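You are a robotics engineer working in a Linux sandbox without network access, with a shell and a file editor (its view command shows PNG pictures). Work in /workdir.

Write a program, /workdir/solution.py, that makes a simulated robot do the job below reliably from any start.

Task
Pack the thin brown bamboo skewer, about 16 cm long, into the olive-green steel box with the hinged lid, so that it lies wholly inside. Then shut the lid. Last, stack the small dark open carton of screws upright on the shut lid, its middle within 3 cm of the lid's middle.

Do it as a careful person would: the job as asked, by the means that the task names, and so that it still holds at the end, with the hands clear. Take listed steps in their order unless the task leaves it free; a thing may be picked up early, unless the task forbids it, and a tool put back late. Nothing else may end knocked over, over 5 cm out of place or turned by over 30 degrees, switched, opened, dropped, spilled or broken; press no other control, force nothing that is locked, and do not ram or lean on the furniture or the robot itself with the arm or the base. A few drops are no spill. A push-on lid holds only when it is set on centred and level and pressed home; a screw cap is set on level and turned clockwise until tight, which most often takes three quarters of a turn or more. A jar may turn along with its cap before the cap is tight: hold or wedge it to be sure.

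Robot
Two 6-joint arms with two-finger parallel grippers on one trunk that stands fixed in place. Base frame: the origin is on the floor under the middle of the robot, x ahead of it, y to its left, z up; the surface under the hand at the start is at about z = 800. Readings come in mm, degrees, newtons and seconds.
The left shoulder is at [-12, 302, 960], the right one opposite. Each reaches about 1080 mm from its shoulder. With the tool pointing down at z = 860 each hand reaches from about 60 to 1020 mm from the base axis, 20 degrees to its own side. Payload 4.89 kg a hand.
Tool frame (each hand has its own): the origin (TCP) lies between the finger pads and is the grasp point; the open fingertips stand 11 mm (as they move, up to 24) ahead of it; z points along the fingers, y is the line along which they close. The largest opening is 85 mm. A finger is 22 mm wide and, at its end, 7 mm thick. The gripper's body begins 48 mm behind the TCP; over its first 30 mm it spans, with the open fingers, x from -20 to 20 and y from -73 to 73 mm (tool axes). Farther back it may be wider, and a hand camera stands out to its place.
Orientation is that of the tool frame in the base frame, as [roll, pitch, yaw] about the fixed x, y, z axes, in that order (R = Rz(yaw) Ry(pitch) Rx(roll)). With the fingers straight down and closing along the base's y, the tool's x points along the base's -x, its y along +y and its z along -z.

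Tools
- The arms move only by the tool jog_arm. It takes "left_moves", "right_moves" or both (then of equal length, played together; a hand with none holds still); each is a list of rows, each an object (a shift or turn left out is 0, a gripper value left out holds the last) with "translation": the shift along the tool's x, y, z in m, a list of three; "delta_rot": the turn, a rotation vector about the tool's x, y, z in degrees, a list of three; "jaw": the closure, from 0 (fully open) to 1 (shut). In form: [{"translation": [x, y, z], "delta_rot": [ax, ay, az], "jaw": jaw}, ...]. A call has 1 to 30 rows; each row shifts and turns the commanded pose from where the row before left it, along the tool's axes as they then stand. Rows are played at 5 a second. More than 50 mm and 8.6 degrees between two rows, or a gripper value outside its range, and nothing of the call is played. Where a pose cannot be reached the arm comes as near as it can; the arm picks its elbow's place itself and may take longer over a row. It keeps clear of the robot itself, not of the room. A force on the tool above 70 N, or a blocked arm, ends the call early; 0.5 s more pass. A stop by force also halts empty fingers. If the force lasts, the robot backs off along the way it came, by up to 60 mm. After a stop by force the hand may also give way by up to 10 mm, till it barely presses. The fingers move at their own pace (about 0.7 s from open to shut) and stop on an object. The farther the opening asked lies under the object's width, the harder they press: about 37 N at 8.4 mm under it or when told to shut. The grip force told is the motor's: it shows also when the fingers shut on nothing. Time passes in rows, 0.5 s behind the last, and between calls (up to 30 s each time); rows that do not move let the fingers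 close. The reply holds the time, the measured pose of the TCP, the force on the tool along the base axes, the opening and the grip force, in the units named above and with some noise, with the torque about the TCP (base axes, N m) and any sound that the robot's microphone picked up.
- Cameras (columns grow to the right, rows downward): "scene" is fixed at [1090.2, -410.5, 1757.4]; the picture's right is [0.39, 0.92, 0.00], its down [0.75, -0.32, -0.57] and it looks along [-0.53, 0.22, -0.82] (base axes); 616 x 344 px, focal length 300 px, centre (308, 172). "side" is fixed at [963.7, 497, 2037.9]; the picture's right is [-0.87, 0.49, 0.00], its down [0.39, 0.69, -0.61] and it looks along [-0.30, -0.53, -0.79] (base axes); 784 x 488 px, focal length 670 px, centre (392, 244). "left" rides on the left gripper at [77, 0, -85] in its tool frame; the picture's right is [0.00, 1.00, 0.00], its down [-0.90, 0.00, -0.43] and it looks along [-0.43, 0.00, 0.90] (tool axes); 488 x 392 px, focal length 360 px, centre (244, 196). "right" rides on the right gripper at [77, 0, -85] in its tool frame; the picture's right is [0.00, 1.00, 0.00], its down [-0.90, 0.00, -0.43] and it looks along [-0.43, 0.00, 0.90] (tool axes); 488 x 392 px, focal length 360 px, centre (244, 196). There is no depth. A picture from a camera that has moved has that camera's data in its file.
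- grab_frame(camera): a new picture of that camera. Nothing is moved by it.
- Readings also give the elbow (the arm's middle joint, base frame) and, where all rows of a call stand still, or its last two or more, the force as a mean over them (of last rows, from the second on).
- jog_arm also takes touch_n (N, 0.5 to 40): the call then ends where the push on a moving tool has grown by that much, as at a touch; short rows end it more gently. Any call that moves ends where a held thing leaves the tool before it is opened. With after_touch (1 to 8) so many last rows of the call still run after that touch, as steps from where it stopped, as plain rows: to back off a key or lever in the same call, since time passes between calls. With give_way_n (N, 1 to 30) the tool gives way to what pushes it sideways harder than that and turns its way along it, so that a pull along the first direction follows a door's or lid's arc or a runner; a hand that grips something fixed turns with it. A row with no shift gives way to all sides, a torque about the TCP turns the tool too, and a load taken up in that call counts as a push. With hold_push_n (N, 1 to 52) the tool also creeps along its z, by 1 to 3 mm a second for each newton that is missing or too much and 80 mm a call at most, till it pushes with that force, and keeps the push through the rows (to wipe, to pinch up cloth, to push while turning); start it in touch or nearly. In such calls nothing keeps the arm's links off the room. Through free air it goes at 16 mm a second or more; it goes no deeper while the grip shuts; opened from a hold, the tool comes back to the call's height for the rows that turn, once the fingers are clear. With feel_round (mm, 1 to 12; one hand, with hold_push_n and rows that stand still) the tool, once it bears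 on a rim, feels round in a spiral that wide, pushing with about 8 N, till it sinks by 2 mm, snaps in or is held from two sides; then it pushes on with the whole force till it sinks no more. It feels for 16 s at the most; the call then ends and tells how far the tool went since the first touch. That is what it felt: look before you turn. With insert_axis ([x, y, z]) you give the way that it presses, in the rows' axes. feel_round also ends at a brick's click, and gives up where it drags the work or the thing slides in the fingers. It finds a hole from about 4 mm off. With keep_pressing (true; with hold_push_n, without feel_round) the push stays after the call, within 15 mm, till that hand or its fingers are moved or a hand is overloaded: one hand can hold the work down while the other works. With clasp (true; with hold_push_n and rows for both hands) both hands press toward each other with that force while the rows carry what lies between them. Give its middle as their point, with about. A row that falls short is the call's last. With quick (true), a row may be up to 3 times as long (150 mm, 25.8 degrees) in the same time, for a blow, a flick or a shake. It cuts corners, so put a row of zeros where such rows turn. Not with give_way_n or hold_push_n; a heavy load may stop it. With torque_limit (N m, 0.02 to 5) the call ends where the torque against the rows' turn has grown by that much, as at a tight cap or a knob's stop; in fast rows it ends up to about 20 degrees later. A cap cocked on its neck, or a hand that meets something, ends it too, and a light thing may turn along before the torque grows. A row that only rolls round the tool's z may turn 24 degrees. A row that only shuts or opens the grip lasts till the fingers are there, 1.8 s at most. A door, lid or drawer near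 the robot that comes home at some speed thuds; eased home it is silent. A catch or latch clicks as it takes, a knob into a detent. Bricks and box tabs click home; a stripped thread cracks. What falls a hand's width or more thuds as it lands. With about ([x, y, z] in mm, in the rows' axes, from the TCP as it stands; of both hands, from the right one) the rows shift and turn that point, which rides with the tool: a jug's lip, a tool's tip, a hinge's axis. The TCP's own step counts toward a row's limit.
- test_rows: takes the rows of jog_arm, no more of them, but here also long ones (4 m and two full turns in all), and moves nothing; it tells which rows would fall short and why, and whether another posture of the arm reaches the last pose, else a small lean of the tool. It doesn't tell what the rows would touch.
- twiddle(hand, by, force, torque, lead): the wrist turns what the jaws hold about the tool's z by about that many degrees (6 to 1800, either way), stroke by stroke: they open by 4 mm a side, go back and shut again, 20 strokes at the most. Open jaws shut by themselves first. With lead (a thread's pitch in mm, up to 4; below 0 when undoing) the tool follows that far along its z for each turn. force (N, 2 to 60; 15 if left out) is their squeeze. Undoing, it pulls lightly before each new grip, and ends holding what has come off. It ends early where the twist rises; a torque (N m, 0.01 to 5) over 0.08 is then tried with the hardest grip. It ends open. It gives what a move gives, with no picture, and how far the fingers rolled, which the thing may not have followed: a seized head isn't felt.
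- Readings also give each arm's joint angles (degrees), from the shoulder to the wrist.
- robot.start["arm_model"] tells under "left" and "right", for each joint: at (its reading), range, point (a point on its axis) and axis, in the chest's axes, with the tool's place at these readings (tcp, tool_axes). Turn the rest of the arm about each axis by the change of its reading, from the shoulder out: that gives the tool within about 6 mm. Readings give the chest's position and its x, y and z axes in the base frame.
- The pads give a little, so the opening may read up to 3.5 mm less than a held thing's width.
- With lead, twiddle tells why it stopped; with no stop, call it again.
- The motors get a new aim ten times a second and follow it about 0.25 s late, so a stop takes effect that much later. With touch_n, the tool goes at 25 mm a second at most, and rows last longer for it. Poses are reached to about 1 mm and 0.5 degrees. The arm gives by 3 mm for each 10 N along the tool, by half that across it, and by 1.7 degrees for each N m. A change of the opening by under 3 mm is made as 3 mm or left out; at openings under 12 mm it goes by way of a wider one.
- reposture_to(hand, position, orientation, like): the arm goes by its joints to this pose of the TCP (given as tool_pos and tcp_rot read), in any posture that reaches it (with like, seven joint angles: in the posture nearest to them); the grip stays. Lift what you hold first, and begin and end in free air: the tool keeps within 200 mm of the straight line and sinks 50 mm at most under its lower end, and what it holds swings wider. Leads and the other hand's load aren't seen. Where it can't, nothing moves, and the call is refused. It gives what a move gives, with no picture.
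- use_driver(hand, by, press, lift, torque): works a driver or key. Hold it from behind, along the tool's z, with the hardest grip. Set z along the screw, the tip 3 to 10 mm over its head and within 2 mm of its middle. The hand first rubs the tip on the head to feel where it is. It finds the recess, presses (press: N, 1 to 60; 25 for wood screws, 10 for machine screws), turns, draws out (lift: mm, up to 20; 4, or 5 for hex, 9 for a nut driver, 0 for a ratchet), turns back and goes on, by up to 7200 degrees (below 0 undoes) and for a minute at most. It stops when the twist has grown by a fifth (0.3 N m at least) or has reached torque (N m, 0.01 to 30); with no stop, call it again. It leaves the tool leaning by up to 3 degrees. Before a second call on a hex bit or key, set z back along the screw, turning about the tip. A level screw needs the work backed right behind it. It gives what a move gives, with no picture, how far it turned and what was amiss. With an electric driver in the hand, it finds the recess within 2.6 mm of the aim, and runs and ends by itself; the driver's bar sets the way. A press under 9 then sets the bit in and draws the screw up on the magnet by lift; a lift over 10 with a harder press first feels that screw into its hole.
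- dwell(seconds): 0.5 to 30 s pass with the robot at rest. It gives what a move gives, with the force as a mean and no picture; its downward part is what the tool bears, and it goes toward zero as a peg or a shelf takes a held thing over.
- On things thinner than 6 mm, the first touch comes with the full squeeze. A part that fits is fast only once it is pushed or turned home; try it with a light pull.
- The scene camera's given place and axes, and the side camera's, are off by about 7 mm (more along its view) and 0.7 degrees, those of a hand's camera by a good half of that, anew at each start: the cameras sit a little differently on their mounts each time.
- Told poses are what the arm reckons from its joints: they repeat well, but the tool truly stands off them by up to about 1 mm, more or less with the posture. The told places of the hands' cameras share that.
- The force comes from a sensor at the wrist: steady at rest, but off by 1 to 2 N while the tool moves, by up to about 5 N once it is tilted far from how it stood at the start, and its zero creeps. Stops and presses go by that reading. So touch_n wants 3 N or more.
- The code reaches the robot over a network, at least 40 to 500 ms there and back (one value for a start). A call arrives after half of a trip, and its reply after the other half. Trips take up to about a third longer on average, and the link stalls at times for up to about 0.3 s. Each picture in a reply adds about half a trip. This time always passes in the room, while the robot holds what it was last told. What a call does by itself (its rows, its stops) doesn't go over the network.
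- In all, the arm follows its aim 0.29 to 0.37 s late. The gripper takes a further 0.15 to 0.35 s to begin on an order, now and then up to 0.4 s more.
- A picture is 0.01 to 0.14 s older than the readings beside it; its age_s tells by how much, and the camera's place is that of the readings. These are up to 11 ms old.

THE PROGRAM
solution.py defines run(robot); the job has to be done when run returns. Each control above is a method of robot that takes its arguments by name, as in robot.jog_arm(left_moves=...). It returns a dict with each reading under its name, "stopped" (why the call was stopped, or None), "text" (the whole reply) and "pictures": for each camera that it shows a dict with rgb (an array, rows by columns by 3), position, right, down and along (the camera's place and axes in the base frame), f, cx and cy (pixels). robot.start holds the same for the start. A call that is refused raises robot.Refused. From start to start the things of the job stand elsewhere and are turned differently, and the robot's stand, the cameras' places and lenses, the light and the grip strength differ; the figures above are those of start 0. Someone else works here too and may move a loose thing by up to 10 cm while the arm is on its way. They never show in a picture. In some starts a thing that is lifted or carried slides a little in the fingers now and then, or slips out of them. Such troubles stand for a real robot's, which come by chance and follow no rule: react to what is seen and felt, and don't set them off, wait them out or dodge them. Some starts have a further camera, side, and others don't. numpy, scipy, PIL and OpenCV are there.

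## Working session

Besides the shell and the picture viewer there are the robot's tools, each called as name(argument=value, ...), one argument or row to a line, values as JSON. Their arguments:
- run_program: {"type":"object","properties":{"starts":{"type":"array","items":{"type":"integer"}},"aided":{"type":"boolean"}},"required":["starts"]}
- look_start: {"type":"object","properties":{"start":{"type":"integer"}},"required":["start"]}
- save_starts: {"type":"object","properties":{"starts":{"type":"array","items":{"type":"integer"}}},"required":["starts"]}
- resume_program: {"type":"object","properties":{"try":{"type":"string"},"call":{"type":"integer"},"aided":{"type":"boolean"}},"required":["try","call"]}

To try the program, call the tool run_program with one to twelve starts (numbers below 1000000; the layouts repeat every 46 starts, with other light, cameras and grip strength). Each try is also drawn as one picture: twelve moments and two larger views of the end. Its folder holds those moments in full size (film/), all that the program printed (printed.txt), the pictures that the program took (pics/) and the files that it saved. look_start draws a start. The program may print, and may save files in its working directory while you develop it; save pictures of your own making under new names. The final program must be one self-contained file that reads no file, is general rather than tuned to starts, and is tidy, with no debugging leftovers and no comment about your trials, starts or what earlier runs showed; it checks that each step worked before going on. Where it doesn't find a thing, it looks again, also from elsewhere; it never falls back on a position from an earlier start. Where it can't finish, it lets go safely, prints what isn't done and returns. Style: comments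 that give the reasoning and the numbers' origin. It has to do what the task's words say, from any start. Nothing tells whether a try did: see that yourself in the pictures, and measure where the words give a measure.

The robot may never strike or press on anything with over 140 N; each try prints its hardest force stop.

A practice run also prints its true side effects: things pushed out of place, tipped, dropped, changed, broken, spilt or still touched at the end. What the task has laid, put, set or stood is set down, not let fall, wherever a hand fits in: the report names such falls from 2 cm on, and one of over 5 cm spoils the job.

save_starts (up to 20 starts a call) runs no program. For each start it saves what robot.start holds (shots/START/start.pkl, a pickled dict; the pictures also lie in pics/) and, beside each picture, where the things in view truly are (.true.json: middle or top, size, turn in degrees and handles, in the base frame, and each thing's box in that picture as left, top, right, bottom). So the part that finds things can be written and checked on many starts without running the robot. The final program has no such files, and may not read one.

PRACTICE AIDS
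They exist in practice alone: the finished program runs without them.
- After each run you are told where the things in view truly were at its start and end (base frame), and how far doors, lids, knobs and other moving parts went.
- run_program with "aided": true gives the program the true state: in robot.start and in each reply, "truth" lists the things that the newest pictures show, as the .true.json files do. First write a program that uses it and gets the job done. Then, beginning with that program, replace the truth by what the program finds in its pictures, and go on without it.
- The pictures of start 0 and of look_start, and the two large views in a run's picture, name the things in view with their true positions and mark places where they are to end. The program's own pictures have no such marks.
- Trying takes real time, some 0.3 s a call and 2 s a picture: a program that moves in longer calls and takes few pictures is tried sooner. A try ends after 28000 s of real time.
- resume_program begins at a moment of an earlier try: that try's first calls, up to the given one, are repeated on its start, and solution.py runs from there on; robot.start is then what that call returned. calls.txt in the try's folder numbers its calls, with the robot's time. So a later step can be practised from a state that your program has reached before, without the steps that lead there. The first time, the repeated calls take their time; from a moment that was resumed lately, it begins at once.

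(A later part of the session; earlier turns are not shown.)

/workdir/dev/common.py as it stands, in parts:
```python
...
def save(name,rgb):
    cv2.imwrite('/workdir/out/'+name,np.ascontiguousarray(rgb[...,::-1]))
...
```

```bash
cd /workdir; for s in 61282 61470; do echo == $s; sed -n 1,60p runs/063_start$s/calls.txt | awk '{printf "%s:%s%s ", $1,$2,($4=="grab_frame"?"G":"")}'; echo; ls runs/063_start$s/pics | grep png | head -14 | tr '\n' ' '; echo; done; cat dev/sheet.py
```

```text
== 61282
1:4.3 2:7.3 3:7.5G 4:13.1 5:13.2G 6:16.3 7:16.4G 8:21.8 9:27.4 10:32.3 11:32.5G 12:33.5 13:35.5 14:38.0 15:40.2 16:41.1 17:42.1 18:43.4 19:44.8 20:47.5 21:50.5 22:53.7 23:58.7 24:59.6 25:60.6 26:61.9 27:66.7 28:68.7 29:68.8G 30:75.3 31:80.2 32:80.3G 33:81.4 34:83.3 35:85.7 36:87.8 37:88.8 38:90.1 39:91.5 40:94.0 41:99.1 42:100.0 43:102.0 44:107.7 45:111.1 46:111.2G 47:119.5 48:122.1 49:122.2G 50:124.2 51:124.3G 52:132.9 53:134.8 54:134.9G 55:135.1 56:136.5 57:139.0 58:140.4 59:148.9 60:154.9 
000_left.png 000_right.png 000_scene.png 000_side.png 004_left.png 007_left.png 009_left.png 015_right.png 039_right.png 043_right.png 062_left.png 066_left.png 068_left.png 072_left.png 
== 61470
1:4.4 2:6.0 3:6.1G 4:11.6 5:11.7G 6:14.4 7:19.3 8:19.4G 9:20.5 10:22.5 11:24.9 12:27.0 13:28.0 14:29.5 15:30.9 16:33.5 17:38.3 18:38.5G 19:40.2 20:41.1 21:43.1 22:46.5 23:46.7G 24:51.7 25:51.8G 26:53.5 27:53.7G 28:61.4 29:61.6G 30:61.8 31:63.1 32:65.7 33:67.1 34:75.8 35:80.8 36:82.2 37:84.1 38:85.8 39:85.9G 40:92.0 41:92.2G 42:96.4 43:97.8 44:97.9G 45:100.1 46:101.7 47:104.3 48:106.5 49:107.9 50:110.5 51:115.7 52:115.8G 53:117.9 54:122.2 55:123.2 56:124.2 57:125.2 58:127.0 59:129.4 60:130.8 
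000_left.png 000_right.png 000_scene.png 000_side.png 004_left.png 007_left.png 011_left.png 024_left.png 030_left.png 033_left.png 035_left.png 038_left.png 051_left.png 054_left.png 
import sys,glob
from PIL import Image, ImageDraw
run=glob.glob('/workdir/runs/'+sys.argv[1])[0]; lo,hi=int(sys.argv[2]),int(sys.argv[3])
fs=[f for f in sorted(glob.glob(run+'/pics/*.png')) if lo<=int(f.split('/')[-1][:3])<=hi]
w,h,cols=325,261,6
S=Image.new('RGB',(w*cols,h*((len(fs)+cols-1)//cols)))
for i,f in enumerate(fs):
    im=Image.open(f).convert('RGB').resize((w,h)); ImageDraw.Draw(im).text((4,4),f.split('/')[-1],fill=(255,0,0)); S.paste(im,((i%cols)*w,(i//cols)*h))
S.save('/workdir/out/m.png')
```

```bash
cd /workdir; python3 -c "
from PIL import Image
fs=['063_start61282/pics/043_right.png','063_start61282/pics/062_left.png','063_start61282/pics/066_left.png','063_start61470/pics/024_left.png','063_start61470/pics/030_left.png','063_start61470/pics/033_left.png']
W=Image.new('RGB',(488*3,392*2))
for i,f in enumerate(fs): W.paste(Image.open('runs/'+f),(488*(i%3),392*(i//3)))
W.save('out/m.png')"
```

```text
(no output)
```

View /workdir/out/m.png

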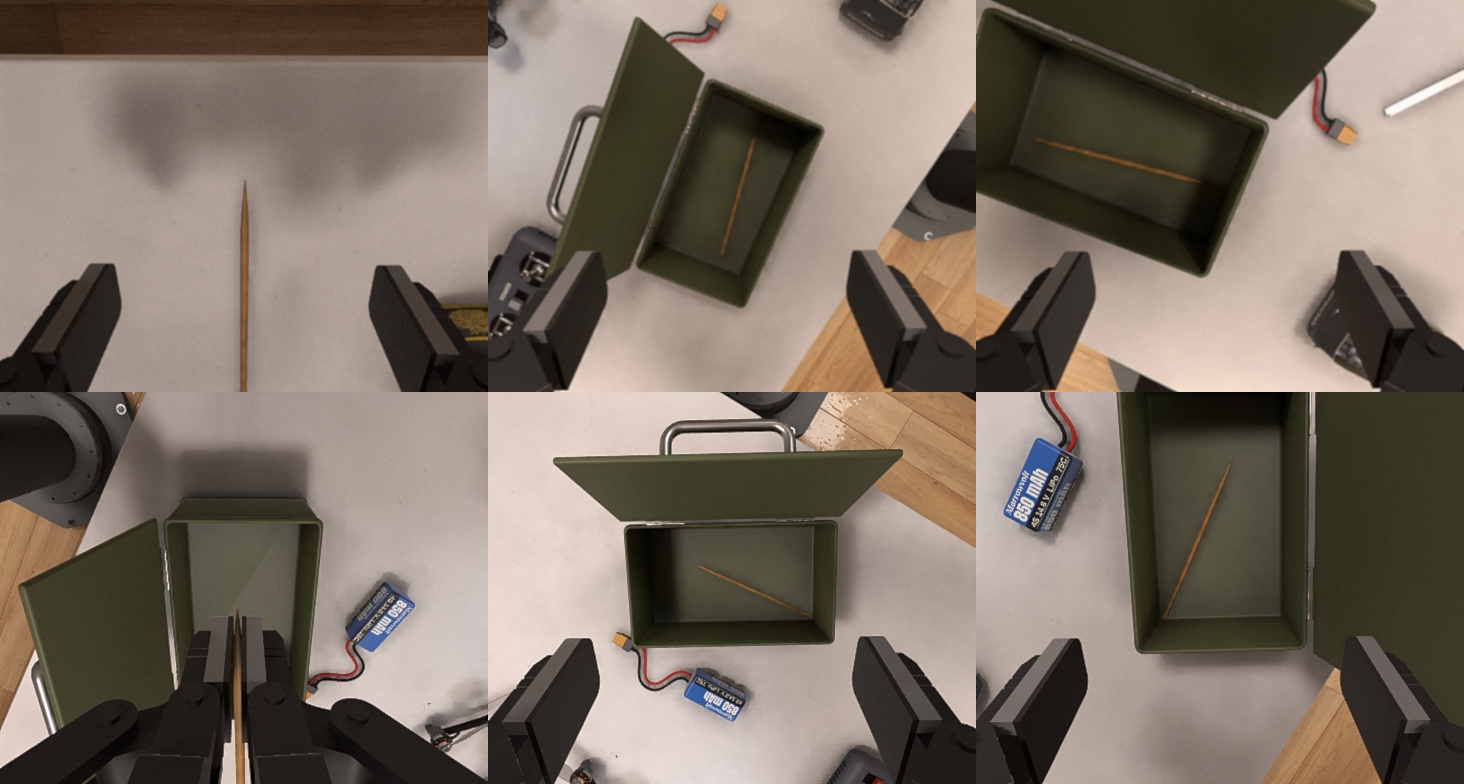

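```bash
cd /workdir; grep -E "touch|width" runs/060_start30/log.txt | head -3; awk '{printf "%s:%s%s ", $1,$2,($4=="grab_frame"?"G":"")}' runs/060_start30/calls.txt | cut -c1-520
```

```text
38.0 width 4.10
59.7 touch (462.5 446.3 829.6|180 0 169.4) (462.8 446.1 828.8|180 0 169.5)
89.9 width 8.20 [-0.6 -1.3  2.9]
1:5.3 2:7.4 3:8.0G 4:14.2 5:14.8G 6:18.0 7:23.6 8:24.1G 9:25.7 10:28.1 11:31.0 12:33.4 13:34.8 14:36.1 15:38.0 16:39.8 17:42.9 18:48.6 19:49.2G 20:53.4 21:58.4 22:59.7 23:61.2 24:63.0 25:68.1 26:70.5 27:71.1G 28:73.2 29:73.6G 30:81.9 31:82.4G 32:83.2 33:84.9 34:88.0 35:89.9 36:98.9 37:104.5 38:106.4 39:108.7 40:111.3 41:111.9G 42:121.5 43:127.1 44:127.6G 45:135.6 46:138.7 47:140.5 48:141.0G 49:143.9 50:146.0 51:148.9 52:151.4 53:153.1 54:156.2 55:160.2 56:160.7G 57:163.3 58:168.5 59:169.8 60:171.2 61:173.4 62:176.4
```

```bash
cd /workdir; ls; ls dev; cmp solution.py dev/final_v4.py && echo same; wc -l dev/parts/*
```

```text
dev
out
pics
runs
shots
solution.py
start0
b1.py
b2.py
bag.py
build.py
c1.py
c2.py
c3.py
c4.py
c5.py
c6.py
c7.py
c8.py
cache.pkl
cache.py
col.py
common.py
cur.py
d1.py
d10.py
d11.py
d12.py
d13.py
d2.py
d3.py
d4.py
d5.py
d6.py
d7.py
d8.py
d9.py
dbg1.py
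devtail.py
ds.py
e1.py
e10.py
e11.py
e12.py
e13.py
e14.py
e15.py
e16.py
e17.py
e18.py
e19.py
e2.py
e20.py
e21.py
e22.py
e23.py
e24.py
e25.py
e26.py
e27.py
e3.py
e4.py
e5.py
e6.py
e7.py
e8.py
e9.py
ed.py
ev1.py
ev2.py
exp2.py
exp3.py
exp4.py
exp5.py
exp6.py
exp_tail.py
f1.py
f2.py
feas.py
feas2.py
final_v1.py
final_v2.py
final_v3.py
final_v4.py
g1.py
g2.py
g3.py
inj1.py
inj2.py
kin.py
lg.py
lib.py
m.py
mkcur.py
mkexp.py
mkinj.sh
mot.py
moved.py
ov.py
ov2.py
p1.py
p2.py
p3.py
p4.py
parts
parts_v2
parts_v3
parts_v4
piv.py
q.py
sheet.py
slides.py
sm.py
st.py
t1.py
w1.py
w2.py
w3.py
x1.py
same
  154 dev/parts/00_head.py
  399 dev/parts/10_see.py
  162 dev/parts/20_arm.py
  103 dev/parts/30_hand.py
  695 dev/parts/40_job.py
 1513 total
```

```bash
cd /workdir/dev; cat parts/00_head.py; cat parts/20_arm.py
```

```text
"""Pack the bamboo skewer into the olive steel box, shut the lid, stack the carton of screws on it.

Units are mm, degrees and newtons, in the robot's base frame unless said otherwise.
The file goes from geometry over seeing, arm model and planning to the job itself.
"""
import itertools
from typing import NamedTuple

import cv2
import numpy as np
from scipy.spatial.distance import cdist
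from scipy.spatial.transform import Rotation

# ----------------------------------------------------------------------------- shapes
X, Y, Z = np.eye(3)
TABLE_Z = 800.0            # given to within a little; every set-down ends by touch
REACH = ((250, 1100), (-750, 750))   # x and y range of the bench that the arms can serve

# Measured sizes of the things. Where they stand is always found in the pictures.
SKEWER_LENGTH, SKEWER_RADIUS = 154.0, 2.0

# Box frame: origin on the table under its middle, x along it, y toward the hinge.
BOX_HALF = np.array([100.0, 60.0, 42.5])
BOX_WALL, BOX_FLOOR = 3.0, 4.0
HINGE = np.array([0.0, 63.0, 86.0])
LETTERING, LETTERING_HALF = np.array([0.0, -60.0, 42.0]), np.array([56.0, 0.0, 9.0])     # yellow, on its front
# Lid frame: origin on the hinge, the box's axes when shut. Open, it rests 105 degrees up.
LID_OPEN = 105.0
LID_MIDDLE, LID_HALF = np.array([0.0, -63.0, 2.5]), np.array([102.0, 62.0, 2.5])
LID_TOP = 91.0             # height of the shut lid's face over the table
OPEN_HEIGHT = 210.0        # of the open lid's edge
BAR = np.array([0.0, -103.0, 32.5])   # middle of the handle's bar
BAR_HALF_LENGTH, BAR_RADIUS = 48.0, 4.0

# The carton is widest half way up; above that it tapers to a pale cut rim.
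CARTON_HALF = np.array([56.0, 36.0, 26.0])
RIM_HALF = np.array([47.0, 28.0])
RIM = np.array([(x * RIM_HALF[0], y * RIM_HALF[1], 55.0) for x in (-1, 1) for y in (-1, 1)])
RIM_SUPPORT = 0.8          # share of its outline on an edge: nearly all of it, and 3/4 if a side is missed
INSIDE_LIGHT = 0.62        # just inside the rim it is dark all round, at about half the bench's light or less

# From the robot's description.
FULL_OPENING = 85.0
PAD_HALF_WIDTH, PAD_THICKNESS = 11.0, 7.0
CAMERA_AT, CAMERA_TILT = np.array([77.0, 0.0, -85.0]), 25.5     # the hand's camera in the tool frame

CLUTTER_Z = TABLE_Z + 110  # other loose things on the bench stay under this
LOOKOUT_X = 760.0          # farther out, lamps and the like may hang over the bench
TRAVEL_STEP = 36.0         # mm a row, that is 180 mm a second
TRAVEL_MARGIN = 25.0       # covers the errors of the arm model (6 mm) and of seeing, and cut corners
RISE = 145.0               # lifts a thing from the bench over the clutter
TRIES = 20                 # for each of the three steps; a slippery thing may take many
SELF_MARGIN = 15.0         # the controller keeps an arm about this far from itself and the trunk,
ARM_MARGIN = 65.0          # and this far from the other arm


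def tip_length(opening):
    """How far the fingertips stand ahead of the TCP: they swing on 57 mm links, 11 to 24.6 mm."""
    return np.sqrt(57.15 ** 2 - (opening / 2 - 5.2) ** 2) - 32.3


# ----------------------------------------------------------------------------- geometry
def unit(v):
    return np.asarray(v, float) / np.linalg.norm(v)


def flat_distance(a, b):
    return np.linalg.norm((a - b)[:2])


def rot(axis, degrees):
    x, y, z = axis
    k = np.array([[0, -z, y], [z, 0, -x], [-y, x, 0]])
    a = np.radians(degrees)
    return np.eye(3) + np.sin(a) * k + (1 - np.cos(a)) * k @ k


def turn_between(a, b):
    """Rotation vector in degrees, about a's own axes, that turns a into b."""
    return Rotation.from_matrix(a.T @ b).as_rotvec(degrees=True)


def pointing_down(heading):
    """Tool axes with the fingers straight down and the tool's x (camera side) along heading."""
    x = unit([heading[0], heading[1], 0.0])
    return np.column_stack([x, np.cross(x, Z), -Z])


class Pose(NamedTuple):
    p: np.ndarray
    R: np.ndarray

    @classmethod
    def upright(cls, x, y, z, yaw):
        return cls(np.array([x, y, z], float), rot(Z, yaw))

    @property
    def yaw(self):
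        return np.degrees(np.arctan2(self.R[1, 0], self.R[0, 0]))

    def at(self, local):
        return np.asarray(local, float) @ self.R.T + self.p

    def local(self, points):
        return (np.asarray(points, float) - self.p) @ self.R

    def __matmul__(self, other):
        return Pose(self.at(other.p), self.R @ other.R)

    @property
    def inverse(self):
        return Pose(-self.p @ self.R, self.R.T)

    def turned(self, axis, degrees):
        return Pose(self.p, self.R @ rot(axis, degrees))

    def shifted(self, by):
        return Pose(self.p + by, self.R)

    def headed(self, yaw):
        """The same place and lean, turned about the vertical to this yaw."""
        return Pose(self.p, rot(Z, yaw - self.yaw) @ self.R)

    def toward(self, other, t):
        turn = Rotation.from_rotvec(turn_between(self.R, other.R) * t, degrees=True)
        return Pose(self.p + (other.p - self.p) * t, self.R @ turn.as_matrix())


def lattice(*axes):
    return np.array(list(itertools.product(*axes)), float)


def level_grid(ticks, z):
    """A square of points at height z: an array x by y by 3."""
    return np.stack(np.broadcast_arrays(ticks[:, None], ticks, z), -1)


def corners(middle, half):
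    return middle + lattice((-1, 1), (-1, 1), (-1, 1)) * half


def both_ways(pose):
    return [pose, pose.turned(Z, 180)]


def lid_frame(box, angle):
    return Pose(box.at(HINGE), box.R @ rot(X, -angle))


def spun(points, yaws):
    """The points turned about z by each of the yaws: an array yaws x points x 3."""
    return np.stack([points @ rot(Z, yaw).T for yaw in yaws])


# ----------------------------------------------------------------------------- arm model
# Moving parts are rows of balls (x, y, z, radius); an obstacle is a function that gives the
# distance of points from it.
def beads(a, b, radius):
    count = int(1.5 * np.linalg.norm(np.subtract(b, a)) / radius) + 2
    return np.column_stack([np.linspace(a, b, count), np.full(count, radius)])


def carried(balls, pose):
    return np.column_stack([pose.at(balls[:, :3]), balls[:, 3]])


def hand_balls(opening):
    """Palm, camera, cable block and finger linkages in the tool frame."""
    tip, half = tip_length(opening), opening / 2
    parts = [beads((0, 0, -88), (0, 0, -160), 38), beads((83, 0, -99), (45, 0, -130), 26),
             beads((-60, 0, -150), (-30, 0, -150), 25)]
    for x, sign in lattice((-7, 7), (-1, 1)):
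        line = np.array([(x, half + 3, tip - 4), (x, half + 8, tip - 30), (x, half + 26, tip - 51),
                         (x, 55 + half / 6, -63 - half / 2)]) * [1, sign, 1]
        parts += [beads(a, b, 4.5) for a, b in zip(line, line[1:])]
    return np.vstack(parts)


def block(pose, middle, half):
    def distance(points):
        beyond = np.abs(pose.local(points) - middle) - half
        return np.linalg.norm(np.maximum(beyond, 0), axis=1) + np.minimum(beyond.max(1), 0)
    return distance


def cloud(balls):
    return lambda points: (cdist(points, balls[:, :3]) - balls[:, 3]).min(1)


def below(z):
    return lambda points: points[:, 2] - z


def lid_obstacles(box, angle):
    lid = lid_frame(box, angle)
    return [block(lid, LID_MIDDLE, LID_HALF),
            block(lid, BAR - 14 * Z, [BAR_HALF_LENGTH, BAR_RADIUS, 14 + BAR_RADIUS])]   # bar and its legs


class Chain:
    """Kinematics of one arm, from the joint axes that the robot tells."""

    def __init__(self, start, side):
        model = start["arm_model"][side]
        chest = Pose(np.array(start["chest position"], float), np.array(start["chest axes"]).T)
        self.real = [i for i, (low, high) in enumerate(model["range"]) if high > low]
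        self.home = np.array(model["at"])[self.real]
        self.points = chest.at(np.array(model["point"])[self.real])
        self.axes = [unit(chest.R @ model["axis"][i]) for i in self.real]
        axes = Rotation.from_matrix(chest.R @ np.array(model["tool_axes"]).T).as_matrix()
        self.tool, self.base = Pose(chest.at(model["tcp"]), axes), self.points[0]
        self.limits = np.array(model["range"])[self.real] + [6, -6]
        self.limits[1, 0] = -40      # leaning back farther, the elbow would come near the trunk
        self.limits[2, 0] = 16       # so bent, the elbow keeps more reach in hand than the model errs
        self.limits[4] = 30, 150     # the wrist stays well away from its singular postures

    def forward(self, joints):
        """The tool's pose, and a point and the axis of each joint."""
        link, points, axes = Pose(np.zeros(3), np.eye(3)), [], []
        for point, axis, change in zip(self.points, self.axes, joints - self.home):
            points.append(link.at(point))
            axes.append(link.R @ axis)
            turn = rot(axis, change)
            link = Pose(link.at(point - turn @ point), link.R @ turn)
        return Pose(link.at(self.tool.p), link.R @ self.tool.R), np.array(points), np.array(axes)

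    def solve(self, goal, near=None):
        """Joints for the goal, found on from near or else in the starting posture; None if out of reach."""
        joints = self.home.copy() if near is None else near.copy()
        if near is None:
            bearing = [np.degrees(np.arctan2(*(pose.p - self.base)[1::-1])) for pose in (self.tool, goal)]
            joints[0] += (bearing[1] - bearing[0]) * self.axes[0][2]
            tool, _, axes = self.forward(joints)
            joints[5] += tool.R @ turn_between(tool.R, goal.R) @ axes[5]
        for _ in range(25):
            tool, points, axes = self.forward(joints)
            # A radian counts as 200 mm, the length of the hand.
            error = np.r_[goal.p - tool.p, 200 * tool.R @ np.radians(turn_between(tool.R, goal.R))]
            if np.abs(error).max() < 0.3:
                if near is None:
                    joints[5] = (joints[5] + 180) % 360 - 180
                return joints if np.all((joints > self.limits[:, 0]) & (joints < self.limits[:, 1])) else None
            jacobian = np.column_stack([np.cross(axes, tool.p - points), 200 * axes])
            step = np.degrees(jacobian @ np.linalg.solve(jacobian.T @ jacobian + 50 * np.eye(6), error))
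            joints += step * min(1, 30 / np.abs(step).max())
            joints[2] = max(joints[2], 2)
        return None

    def balls(self, joints, hand):
        """Balls of the column and upper arm, of the forearm, and of the wrist with the given hand."""
        tool, points, axes = self.forward(joints)
        elbow = points[2] + axes[1] * ((points[1] - points[2]) @ axes[1])
        flange = points[5] - 100 * tool.R[:, 2]
        upper = [beads(self.base - 150 * Z, self.base, 65), beads(self.base, points[1], 62),
                 beads(points[1], elbow, 52), beads(elbow, points[2], 58)]
        blunt = points[3] + 20 * unit(points[3] - points[2])       # the forearm's end juts past its joint
        wrist = [beads(blunt, points[3], 50), beads(points[3], points[4], 44), beads(points[4], flange, 44),
                 beads(flange, points[5], 42)]
        return np.vstack(upper), beads(points[2], points[3], 42), np.vstack(wrist + [carried(hand, tool)])

    def room(self, joints, hand, obstacles):
        """Distances of the arm, but for its shoulder, from each of the obstacles and from itself."""
        upper, forearm, end = self.balls(joints, hand)
        links = np.vstack([upper[np.linalg.norm(upper[:, :3] - self.base, axis=1) > 250], forearm])
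        # The straighter the arm, the farther its elbow sinks if the model errs by 4 mm in reach.
        nearness = np.clip(1 - np.linalg.norm(links[:, :3] - forearm[0, :3], axis=1) / 450, 0, 1)
        links[:, 3] += nearness * 4 / np.tan(np.radians(max(joints[2], 10) / 2))
        moving = np.vstack([links, end])
        return np.array([*((obstacle(moving[:, :3]) - moving[:, 3]).min() for obstacle in obstacles),
                         (cloud(upper)(end[:, :3]) - end[:, 3]).min() - SELF_MARGIN,
                         (cloud(forearm)(end[-len(hand):, :3]) - hand[:, 3]).min()])

    def can_follow(self, poses, hand, obstacles, margin, joints=None):
        """Whether the arm reaches the poses one after the other, with margin of room all the way."""
        for pose, least in zip(poses, np.broadcast_to(margin, (len(poses), len(obstacles) + 2))):
            joints = self.solve(pose, joints)
            if joints is None or np.any(self.room(joints, hand, obstacles) < least):
                return False
        return True

    def route(self, joints, start, goal, hand, obstacles):
        """A way through free air: straight, else over the top, drawn in to keep in reach. None if there is none."""
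        end = self.solve(goal)
        if end is None:
            return None
        # The way keeps TRAVEL_MARGIN from each obstacle. Where an end has less, it has to gain room as it
        # leaves that end sideways, since the arm cuts corners.
        ends = [(pose.p, self.room(q, hand, obstacles) - 4) for pose, q in ((start, joints), (goal, end))]
        gain = np.r_[np.full(len(obstacles), 0.15), 0, 0]
        # The hand turns the way round that it would if the joints ran straight, so the wrist never
        # winds past its stop. Its lean changes evenly, so what is level at both ends stays level.
        turns = [start.headed(0).toward(goal.headed(0), t).headed(self.forward(joints + t * (end - joints))[0].yaw).R
                 for t in np.linspace(0, 1, 13)[1:-1]]
        for height, inward in ((0, 0), (190, 0), (270, 0), (270, 90), (340, 0), (340, 170), (0, 170)):
            up, down = (self.lifted(pose, max(TABLE_Z + height - pose.p[2], 0), inward) for pose in (start, goal))
            across = [Pose(p, R) for p, R in zip(np.linspace(up.p, down.p, 13)[1:-1], turns)]
            path = spaced([start, up, *across, down, goal], TRAVEL_STEP)
            margins = [room + np.outer([flat_distance(pose.p, p) for pose in path], gain) for p, room in ends]
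            if self.can_follow(path, hand, obstacles, np.minimum(np.minimum(*margins), TRAVEL_MARGIN), joints):
                return path
        return None

    def lifted(self, pose, up, inward=0.0):
        return pose.shifted(up * Z + inward * unit((self.base - pose.p) * [1, 1, 0]))


def spaced(poses, step):
    """Evenly spaced poses along the given ones, without the first: at most step mm and 7 degrees apart."""
    lengths = [max(np.linalg.norm(b.p - a.p) / step, np.linalg.norm(turn_between(a.R, b.R)) / 7, 1e-6)
               for a, b in zip(poses, poses[1:])]
    marks = np.r_[0, np.cumsum(lengths)]
    places = np.interp(np.linspace(0, marks[-1], int(marks[-1]) + 2)[1:], marks, np.arange(len(poses)))
    legs = np.minimum(places.astype(int), len(poses) - 2)
    return [poses[leg].toward(poses[leg + 1], place - leg) for leg, place in zip(legs, places)]
```

```bash
cd /workdir/dev; cat parts/30_hand.py
```

```text
# ----------------------------------------------------------------------------- moving
class Setback(Exception):
    """A step went wrong in a way that looking again and trying anew may mend."""


class Hand:
    """One arm with its gripper and camera. Moves start from the measured pose, so errors don't add up."""

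    def __init__(self, robot, side):
        self.robot, self.side = robot, side
        self.chain = Chain(robot.start, side)
        self.note(robot.start)
        self.load = None            # balls of what it holds, in the tool frame
        self.shifts, self.weights = [np.zeros(3)], [0.01]      # estimates of the camera's mounting error
        self.start_view = self.view_of(robot.start)

    def note(self, reply):
        read = {key: np.array(reply[f"{self.side}_{key}"], float)
                for key in ("tool_pos", "tcp_rot", "joint angles", "force", "grip_width")}
        self.pose = Pose(read["tool_pos"], Rotation.from_euler("xyz", read["tcp_rot"], degrees=True).as_matrix())
        self.joints, self.force = read["joint angles"][self.chain.real], read["force"]
        self.opening = float(read["grip_width"])

    def balls(self, opening=None):
        own = hand_balls(self.opening if opening is None else opening)
        return own if self.load is None else np.vstack([own, self.load])

    def view_of(self, reply):
        picture = reply["pictures"][self.side]
        if self.opening > FULL_OPENING - 2:
            shift, support = camera_shift(picture, self.pose, self.opening)
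            self.shifts.append(shift)
            self.weights.append(support ** 10)      # pads seen against something dark hardly count
        shift = np.average(self.shifts, axis=0, weights=self.weights)
        return View(picture, self.pose.R @ shift, finger_solids(self.pose, self.opening))

    def look(self):
        return self.view_of(self.robot.grab_frame(camera=self.side))

    def play(self, rows, **guard):
        """Play rows; returns why they were stopped, or None."""
        for first in range(0, len(rows), 30):
            try:
                reply = self.robot.jog_arm(**{f"{self.side}_moves": rows[first:first + 30]}, **guard)
            except self.robot.Refused as refusal:
                raise Setback(f"a move was refused ({refusal})") from refusal
            self.note(reply)
            if reply["stopped"] and "left the tool" in reply["stopped"]:
                raise Setback("what the hand held has slipped out")
            if reply["stopped"]:
                return reply["stopped"]
        return None

    def rows(self, poses):
        return [{"translation": (a.local(b.p) / 1000).tolist(), "delta_rot": turn_between(a.R, b.R).tolist()}
                for a, b in zip([self.pose, *poses], poses)]

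    def can_reach(self, poses):
        """The controller's own word on up to 30 poses; nothing moves."""
        return "would fall short" not in self.robot.test_rows(**{f"{self.side}_moves": self.rows(poses)})["text"]

    def follow(self, poses, opening=None, **guard):
        jaw = {} if opening is None else {"jaw": 1 - opening / FULL_OPENING}
        return self.play([{**row, **jaw} for row in self.rows(poses)], **guard)

    def go(self, poses, opening=None):
        """Follow the poses through free air and make sure that the last one is reached."""
        stopped = self.follow(poses, opening)
        if stopped or np.linalg.norm(self.pose.p - poses[-1].p) > 12:
            raise Setback(f"the {self.side} arm fell short of its goal ({stopped or 'out of reach'})")

    def line(self, *goals, step=20, opening=None):
        self.go(spaced([self.pose, *goals], step), opening)

    def probe(self, goal, touch=4, step=4.0):
        """Go straight toward goal; True if the hand touched something on the way."""
        return bool(self.follow(spaced([self.pose, goal], step), touch_n=touch))

    def bear_down(self, depth, push):
        """Lower the hand by up to depth, till it presses on something with push. True if it does."""
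        free, goal = self.force[2], self.pose.shifted(-depth * Z)
        for _ in range(4):
            if not self.probe(goal, 3, step=2.5):       # slowly: the stop comes late, and steel doesn't give
                return False
            # At a touch the hand eases off again, and the sensor's noise may feign one.
            for _ in range(5):
                if self.force[2] - free > push:
                    return True
                self.follow([self.pose.shifted(-0.7 * Z)])
        return False

    def grip(self, opening):
        self.play([{"jaw": 1 - opening / FULL_OPENING}])

    def closed_on(self, width):
        """Whether the fingers have just met a thing of that width."""
        return abs(self.opening - width) < 0.3 * width ** 0.5 + 1.5     # pads give, and card more so

    def holds(self, width):
        """Whether it is still there, if only by a narrower part after sliding."""
        return self.opening > 0.45 * width
```

```bash
cd /workdir/dev; sed -n 1,350p parts/40_job.py
```

```text
# ----------------------------------------------------------------------------- grips
class Cargo(NamedTuple):
    """A thing to carry. Its frame stands on its underside, with x along its length."""
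    name: str
    width: float        # between the pads
    opening: float      # of the fingers as they come and go
    put_rises: tuple    # heights over its place, best first, from which the hand looks before it sinks
    peep: float         # a ray this far back from the tool's z is clear of fingers and load
    balls: np.ndarray   # its bulk, for planning
    grips: list         # (cost, tool pose in the thing's frame)
    lane: tuple         # the x from which the bench shows past it, and the half width that must be bare to slide it
    pushers: list       # tool poses in the thing's frame, best first, from which shut fingers slide it along x


def grip_at(point, pitch, pads):
    """Tool pose that has its own point pads at point, closing across x, the camera's side raised by pitch."""
    axes = pointing_down(X) @ rot(Y, pitch)
    return Pose(np.asarray(point, float) - axes @ pads, axes)


# The very tips take the skewer: an upright hand with their whole width, a pitched one with their lower
# corner. Loose film may lie under its middle 110 mm and would be pinched along, so they keep to an end.
# To slide it they press on its top, as far back as there is room. Near a wall they lean off it, but as
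# little as they can, since a slanting tip squeezes it out; past 9 degrees they would meet the bench first.
SKEWER = Cargo("skewer", 2 * SKEWER_RADIUS, 18.0, (235, 150), 12.0,
               beads((-SKEWER_LENGTH / 2, 0, 6), (SKEWER_LENGTH / 2, 0, 6), 6),
               [(pitch - 2 * end, grip_at((end * (62 if pitch else 66), 0, SKEWER_RADIUS), pitch,
                                          (-9 if pitch else 0, 0, tip_length(4) - SKEWER_RADIUS)))
                for pitch, end in lattice((0, 9, 18, 27), (-1, 1))],
               (SKEWER_LENGTH / 2 + 10, 5),
               [Pose.upright(x, 0, 0, yaw) @ grip_at(2 * SKEWER_RADIUS * Z, pitch, (pitch / 2, 0, tip_length(0)))
                for pitch, x, yaw in lattice((0, 4, -4, 9, -9), (-45, 0, 45), (90, -90))])
# 30 mm up, the pads cover the carton's widest part, and their slim ends fit beside the lid's handle.
# To slide it, the back of a shut finger pushes, which stands 15 mm off the hand's axis there.
PUSH_GAP = 15.0            # between that finger and the carton as the hand comes down
CARTON = Cargo("carton", 2 * CARTON_HALF[1], FULL_OPENING, (100, 65), 3.0,
               beads((-25, 0, 30), (25, 0, 30), 38),
               [(abs(pitch) + 0.5 * abs(along) + 3 * (height - 30), grip_at((along, 0, height), pitch, (0, 0, 0)))
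                for pitch, along, height in lattice((0, -12, 12, 24), (0, 20), (30, 35))],
               (CARTON_HALF[0] + 25, 25),
               [Pose(np.array([-CARTON_HALF[0] - PUSH_GAP - 15, 0, 38]), pointing_down(side * Y)) for side in (1, -1)])

# The carton's middle goes this far toward the hinge from the box's, so that a finger, opened by
# 4 mm, fits between it and the handle. 30 mm are allowed, less 5 for the error of seeing.
STACK_OFFSET, STACK_TOLERANCE = 17.0, 25.0
HANDLE_OPENING = 20.0      # leaves 6 mm to the bar on each side, and as much to the lid


def handle_grip(box, angle, side, open_lean, shut_lean, pitch):
    """Tool pose on the handle's bar with the lid at angle, the tips 10 mm past the bar's middle.

    The bar rolls between the pads, so the hand only has to lean back enough to clear the open lid.
    """
    lean = shut_lean + (open_lean - shut_lean) * angle / LID_OPEN
    axes = box.R @ rot(X, -lean) @ pointing_down(side * X) @ rot(Y, pitch)
    return Pose(lid_frame(box, angle).at(BAR) - 14 * axes[:, 2], axes)


def lookout(above, goal, peep):
    """The pose above a goal on the box, slid along it till an end of the box shows on the camera's ray at peep."""
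    eye, ray = goal.local(above.at(CAMERA_AT)), goal.R.T @ above.R @ rot(Y, -peep) @ Z
    seen = eye[0] - eye[2] * ray[0] / ray[2]
    return above.shifted((np.copysign(BOX_HALF[0], seen) - seen) * goal.R[:, 0])


# ----------------------------------------------------------------------------- the job
class Job:
    def __init__(self, robot):
        self.robot = robot
        self.hands = [Hand(robot, side) for side in ("right", "left")]
        self.active = None          # the hand that moved last
        self.parked = []
        self.start_views = [hand.start_view for hand in self.hands] + [
            View(picture) for camera, picture in robot.start["pictures"].items() if camera in ("scene", "side")]
        self.box, self.lid_angle = None, LID_OPEN
        self.last_seen = {}         # name of a cargo: pose where it was last seen or let go
        self.cargo, self.taken_at = None, None      # what is being carried, and the tool's pose at its grasp
        self.tried = []             # (hand, pose) of each grasp begun so far
        self.blocked = []           # places where a finger has met something on its way down
        self.setbacks = 0           # in the present step

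    # ------------------------------------------------------------------------- getting about
    @staticmethod
    def rest_pose(hand):
        """High up beside the robot, where the arm hides nothing and leaves the other one room."""
        outward = np.sign(hand.chain.base[1])
        rest = Pose(hand.chain.base + [340, 200 * outward, 270], pointing_down((-1, -0.6 * outward)))
        return rest if hand.load is None else Pose(rest.p, hand.pose.headed(rest.yaw).R)

    def robot_obstacles(self, hand):
        other = next(h for h in self.hands if h is not hand)
        joints = other.chain.solve(self.rest_pose(other))
        resting = other.chain.balls(other.joints if joints is None else joints, other.balls())
        trunk = block(Pose(np.zeros(3), np.eye(3)), 0, [45 + SELF_MARGIN, 45 + SELF_MARGIN, 2000])
        return [trunk, cloud(np.vstack(resting) + [0, 0, 0, ARM_MARGIN])]

    def box_obstacles(self):
        if self.box is None:        # it may be anywhere
            return [below(TABLE_Z + OPEN_HEIGHT)]
        return [block(self.box, Z * BOX_HALF[2], BOX_HALF), *lid_obstacles(self.box, self.lid_angle)]

    def obstacles(self, hand):
        return self.robot_obstacles(hand) + self.box_obstacles()

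    def route(self, hand, goal, opening, start=None, load=None):
        """A way through free air to goal, from the hand's pose or from start; None if there is none."""
        joints = hand.joints if start is None else hand.chain.solve(start)
        balls = hand.balls(opening) if load is None else np.vstack([hand_balls(opening), load])
        if joints is None or not hand.chain.can_follow([goal], balls, self.obstacles(hand), 5):
            return None
        obstacles = self.obstacles(hand) + [below(CLUTTER_Z)]
        # If it can, the way also clears the box wherever someone may have slid it meanwhile.
        height = OPEN_HEIGHT if self.lid_angle else LID_TOP + BAR[2]
        slid = [block(self.box, 0, [BOX_HALF[0] + 100, BOX_HALF[1] + 160, height])] if self.box else []
        for others in (obstacles + slid, obstacles):
            path = hand.chain.route(joints, hand.pose if start is None else start, goal, balls, others)
            if path:
                return path
        return None

    def park(self, hand):
        if hand not in self.parked:
            path = self.route(hand, self.rest_pose(hand), hand.opening)
            if path is None:
                raise Setback(f"the {hand.side} arm has no free way to its rest")
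            hand.go(path)
            self.parked.append(hand)

    def travel(self, hand, path, opening=None):
        """Take the other arm out of the way, then go."""
        self.park(next(h for h in self.hands if h is not hand))
        self.active, self.parked = hand, [h for h in self.parked if h is not hand]
        hand.go(path, opening)

    def change_cost(self, hand):
        return 0 if self.active in (hand, None) else 1

    def retry_cost(self, hand, pose):
        """How often a grasp like this has been begun before; then another one is the better bet."""
        alike = sum(h is hand and np.linalg.norm(p.p - pose.p) < 30 and np.linalg.norm(p.R - pose.R) < 0.5
                    for h, p in self.tried)
        # What was in one finger's way would stop either hand there, however it is turned.
        return alike + 2 * sum(flat_distance(place, pose.p) < 40 for place in self.blocked)

    # ------------------------------------------------------------------------- finding
    def look_at(self, point, distance):
        """A hand's view down on point from about that far. After each setback it is from another side."""
        options, depths, box = [], np.linspace(0, 1, 30), self.box_obstacles()
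        # The carton would fill the picture and must not be tipped, so then the other hand looks.
        for hand in [h for h in self.hands if h.load is None or self.cargo is not CARTON]:
            wanted = hand.pose.yaw + 100 * self.setbacks
            for tilt, heading, extra in lattice((10, 25, 40, 52), range(0, 360, 30), (0, 80, 160)):
                axes = pointing_down(rot(Z, heading) @ X) @ rot(Y, CAMERA_TILT - tilt)
                pose = Pose(point - axes @ (CAMERA_AT + (distance + extra) * rot(Y, -CAMERA_TILT) @ Z), axes)
                # How far the box juts into the cone of sight, which is as wide as the skewer is long.
                ray = np.linspace(pose.at(CAMERA_AT), point, len(depths))
                hidden = max(0, *((80 * depths - obstacle(ray)).max() for obstacle in box))
                cost = (4 * tilt + 0.6 * extra + 0.3 * abs((heading - wanted + 180) % 360 - 180) + 3 * hidden
                        + 70 * self.change_cost(hand) + 0.1 * flat_distance(pose.p, hand.chain.base))
                if max(pose.p[0], pose.at(-200 * Z)[0]) < LOOKOUT_X:
                    options.append((cost, hand, pose))
        for _, hand, pose in sorted(options, key=lambda option: option[0]):
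            opening = FULL_OPENING if hand.load is None else None
            obstacles = self.obstacles(hand) + [below(CLUTTER_Z)]
            path = hand.chain.can_follow([pose], hand.balls(opening), obstacles, 20) and self.route(hand, pose, opening)
            if path:
                self.travel(hand, path, opening)
                return hand.look()
        return None

    def overviews(self):
        """Sets of wide views: those of the start, then new ones from high over the bench, part by part."""
        yield self.start_views
        for x, y in ((620, -80), (520, -380), (520, 300), (850, -150), (850, 150)):
            view = self.look_at(np.array([x, y, TABLE_Z]), 520)
            if view:
                yield [view]

    def search(self, name, last, guess, sight):
        """Look closely where the thing last was, then wherever the wide views suggest it."""
        found = last and sight(last)
        for views in () if found else self.overviews():
            found = next(filter(None, map(sight, guess(views))), None)
            if found:
                break
        if not found:
            raise Setback(f"the {name} was not found")
        return found

    def find_box(self):
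        last = self.box
        self.box, self.lid_angle, _ = self.search("box", last, lambda views: guess_box(views, self.lid_angle)[:1],
                                                  lambda rough: self.sight_box(rough, last))

    def sight_box(self, rough, last):
        """The box as a near view shows it, taken anew if it isn't about in the picture's middle."""
        for _ in range(2):
            view = self.look_at(rough.p + 60 * Z, 370)
            if not view:
                return None
            guesses = [rough] + guess_box([view], LID_OPEN) + guess_box([view], 0.0)
            fits = [fit for pose in guesses for fit in fit_box_and_lid(view, pose)]
            # Shut, the box looks alike both ways round, but nobody turns it that far.
            fits = [fit for fit in fits if fit.lid_angle or not last or fit.pose.R[:, 0] @ last.R[:, 0] > 0]
            fit = max(fits, key=lambda option: option.support)
            trace('box', fit.pose, fit.support, fit.lid_angle)
            if fit.support > 0.55 and flat_distance(fit.pose.p, rough.p) < 60:
                return fit
            rough = fit.pose
        return None

    def refit_box(self, view, trust=1.0):
        """Correct the box's pose, by the share trust, from a near view; False if it isn't where it was."""
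        fit = fit_box(view, self.box, self.lid_angle, 10)
        trace('refit', fit.pose, fit.support, fit.lid_angle)
        if fit.support < 0.5 or flat_distance(fit.pose.p, self.box.p) > 10:
            return False
        self.box = self.box.toward(fit.pose, trust)
        return True

    def find_skewer(self):
        """The skewer's pose, from a near view that shows both its ends."""
        def guess(views):
            sticks = [stick for view in views for stick in find_sticks(view, TABLE_Z + 2, (700, 0), 600)]
            sticks.sort(key=Stick.misfit)
            return [stick.pose for stick in sticks if stick.length > 110 or not all(stick.closed)][:3]

        def sight(rough):
            for _ in range(2):
                view = self.look_at(rough.p, 330)
                if not view:
                    return None
                # The box's lettering, and the wooden floor through the gap at the hinge, show as thin brown lines.
                view.mask(self.box.at(corners(LETTERING, LETTERING_HALF + [10, 4, 10])))
                view.mask(self.box.at(corners(HINGE, [BOX_HALF[0], 5, 5])))
                sticks = find_sticks(view, TABLE_Z + 3, rough.p, 240)
                trace('sticks', [(s.pose, round(s.length), s.closed) for s in sticks])
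                if not sticks:
                    return None
                rough = sticks[0].pose
                if sticks[0].misfit() < 16:
                    return rough
            return None

        self.last_seen["skewer"] = self.search("skewer", self.last_seen.get("skewer"), guess, sight)
        return self.last_seen["skewer"]

    def find_carton(self):
        """The carton's pose, on the bench or on the lid, from a near view of its rim."""
        def sight(rough):
            for _ in range(2):
                view = self.look_at(rough.p + 40 * Z, 290)
                if not view:
                    return None
                fits = [fit_carton(view, Pose.upright(*rough.p[:2], z, 0)) for z in (TABLE_Z, TABLE_Z + LID_TOP)]
                # It can stand on the lid's level only over the box, and on the bench only beside it.
                trace('carton', fits)
                fits = [(pose, support) for pose, support in fits
                        if support >= RIM_SUPPORT and abs(pose.p[2] - self.level(pose.p)) < 1]
                if not fits:
                    return None
                carton, _ = max(fits, key=lambda fit: fit[1])
                if flat_distance(carton.p, rough.p) < 70:
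                    if self.over_box(carton.p):
                        self.refit_box(view)        # seen in one picture, the two share the camera's error
                    return carton
                rough = carton
            return None

        self.last_seen["carton"] = self.search("carton", self.last_seen.get("carton"), guess_carton, sight)
        return self.last_seen["carton"]

    def over_box(self, points, margin=0.0):
        return np.all(np.abs(self.box.local(points)[..., :2]) < BOX_HALF[:2] - margin)

    def bare_spots(self):
        """Places between the arms where the bench is bare for a thing and the fingers round it."""
        view = self.look_at(np.array([620.0, 30.0, TABLE_Z]), 520)
        patch = lattice(np.arange(-95, 96, 5), np.arange(-60, 61, 5), [0])
        spots = [Pose.upright(x, y, TABLE_Z, yaw)
                 for x, y, yaw in lattice(range(480, 781, 40), range(-200, 281, 40), (0, 60, 120))]
        spots = [spot for spot in spots if view and view.bare(spot.at(patch))]
        return sorted(spots, key=lambda spot: flat_distance(spot.p, 600 * X)
                      + 3 * max(260 - flat_distance(spot.p, self.box.p), 0))

    # ------------------------------------------------------------------------- planning
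    def plan_put(self, hand, cargo, held, goals, fixtures, start=None):
        """The way to a pose over one of the goals, for a thing that has the pose held in the tool frame.

        Returns the tool's pose at that goal, and the way; None if there is none.
        """
        obstacles = self.robot_obstacles(hand) + fixtures
        for rise, goal in itertools.product(cargo.put_rises, goals):
            put = goal @ held.inverse
            above = put.shifted(rise * Z)
            if hand.chain.can_follow([put, put.toward(above, 0.2), above], hand_balls(cargo.width), obstacles, 3):
                if self.over_box(goal.p):
                    above = lookout(above, goal, cargo.peep)
                path = self.route(hand, above, cargo.width, start, carried(cargo.balls, held))
                if path:
                    return put, path
        return None

    def plan_take(self, cargo, pose, goals, fixtures):
        """The plainest grip with which one hand can take the thing at pose and set it at one of the goals."""
        options = []
        for hand, way, (cost, grip) in itertools.product(self.hands, both_ways(pose), cargo.grips):
            take = way @ grip
            # Costs count in degrees of pitch. The nearer arm and the nearer end leave most reach in hand.
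            cost += 8 * self.change_cost(hand) + 12 * self.retry_cost(hand, take)
            cost += 0.01 * flat_distance(pose.p, hand.chain.base) + 0.06 * take.p[0]
            options.append((cost, hand, take, grip.inverse))
        options.sort(key=lambda option: option[0])
        obstacles = {hand: self.obstacles(hand) for hand in self.hands}
        for margin in (12, 5):
            for _, hand, take, held in options:
                # At full stretch the hand can only rise while it draws in.
                above = next((above for above in (hand.chain.lifted(take, RISE, inward) for inward in (0, 50))
                              if hand.chain.can_follow([take], hand_balls(cargo.opening), obstacles[hand], margin)
                              and hand.chain.can_follow([take.toward(above, t) for t in (0.3, 0.65, 1)],
                                                        hand_balls(FULL_OPENING), obstacles[hand], margin)), None)
                path = (above and self.plan_put(hand, cargo, held, goals, fixtures, above)
                        and self.route(hand, above, FULL_OPENING))
                if path:
                    return hand, take, held, path
        return None

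    # ------------------------------------------------------------------------- carrying
    def carry(self, cargo, pose, goals, fixtures):
        """Take the thing at pose to one of goals()."""
        plan = self.plan_take(cargo, pose, goals(), fixtures())
        if plan is None:
            raise Setback(f"no arm can bring the {cargo.name} to the box")
        hand, held = self.take(cargo, *plan)
        self.put(hand, cargo, held, goals, fixtures)

    def fetch(self, cargo, pose, find, handy):
        """Bring the thing to where it is handy, if it isn't and a hand can. Returns its pose."""
        # The carton is better slid than lifted twice. The skewer slides badly: drawn by its top, it
        # comes along at half the fingers' pace, so it may take several strokes.
        means = (self.slide, self.relay) if cargo is CARTON else (self.relay, self.slide)
        for _ in range(5):
            if handy(pose) or not any(move(cargo, pose, handy) for move in means):
                break
            pose = find()
        return pose

    def relay(self, cargo, pose, handy):
        """Carry the thing to a bare spot where it is handy for a new grip. False if no hand can."""
        for spot in self.bare_spots()[:12]:
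```

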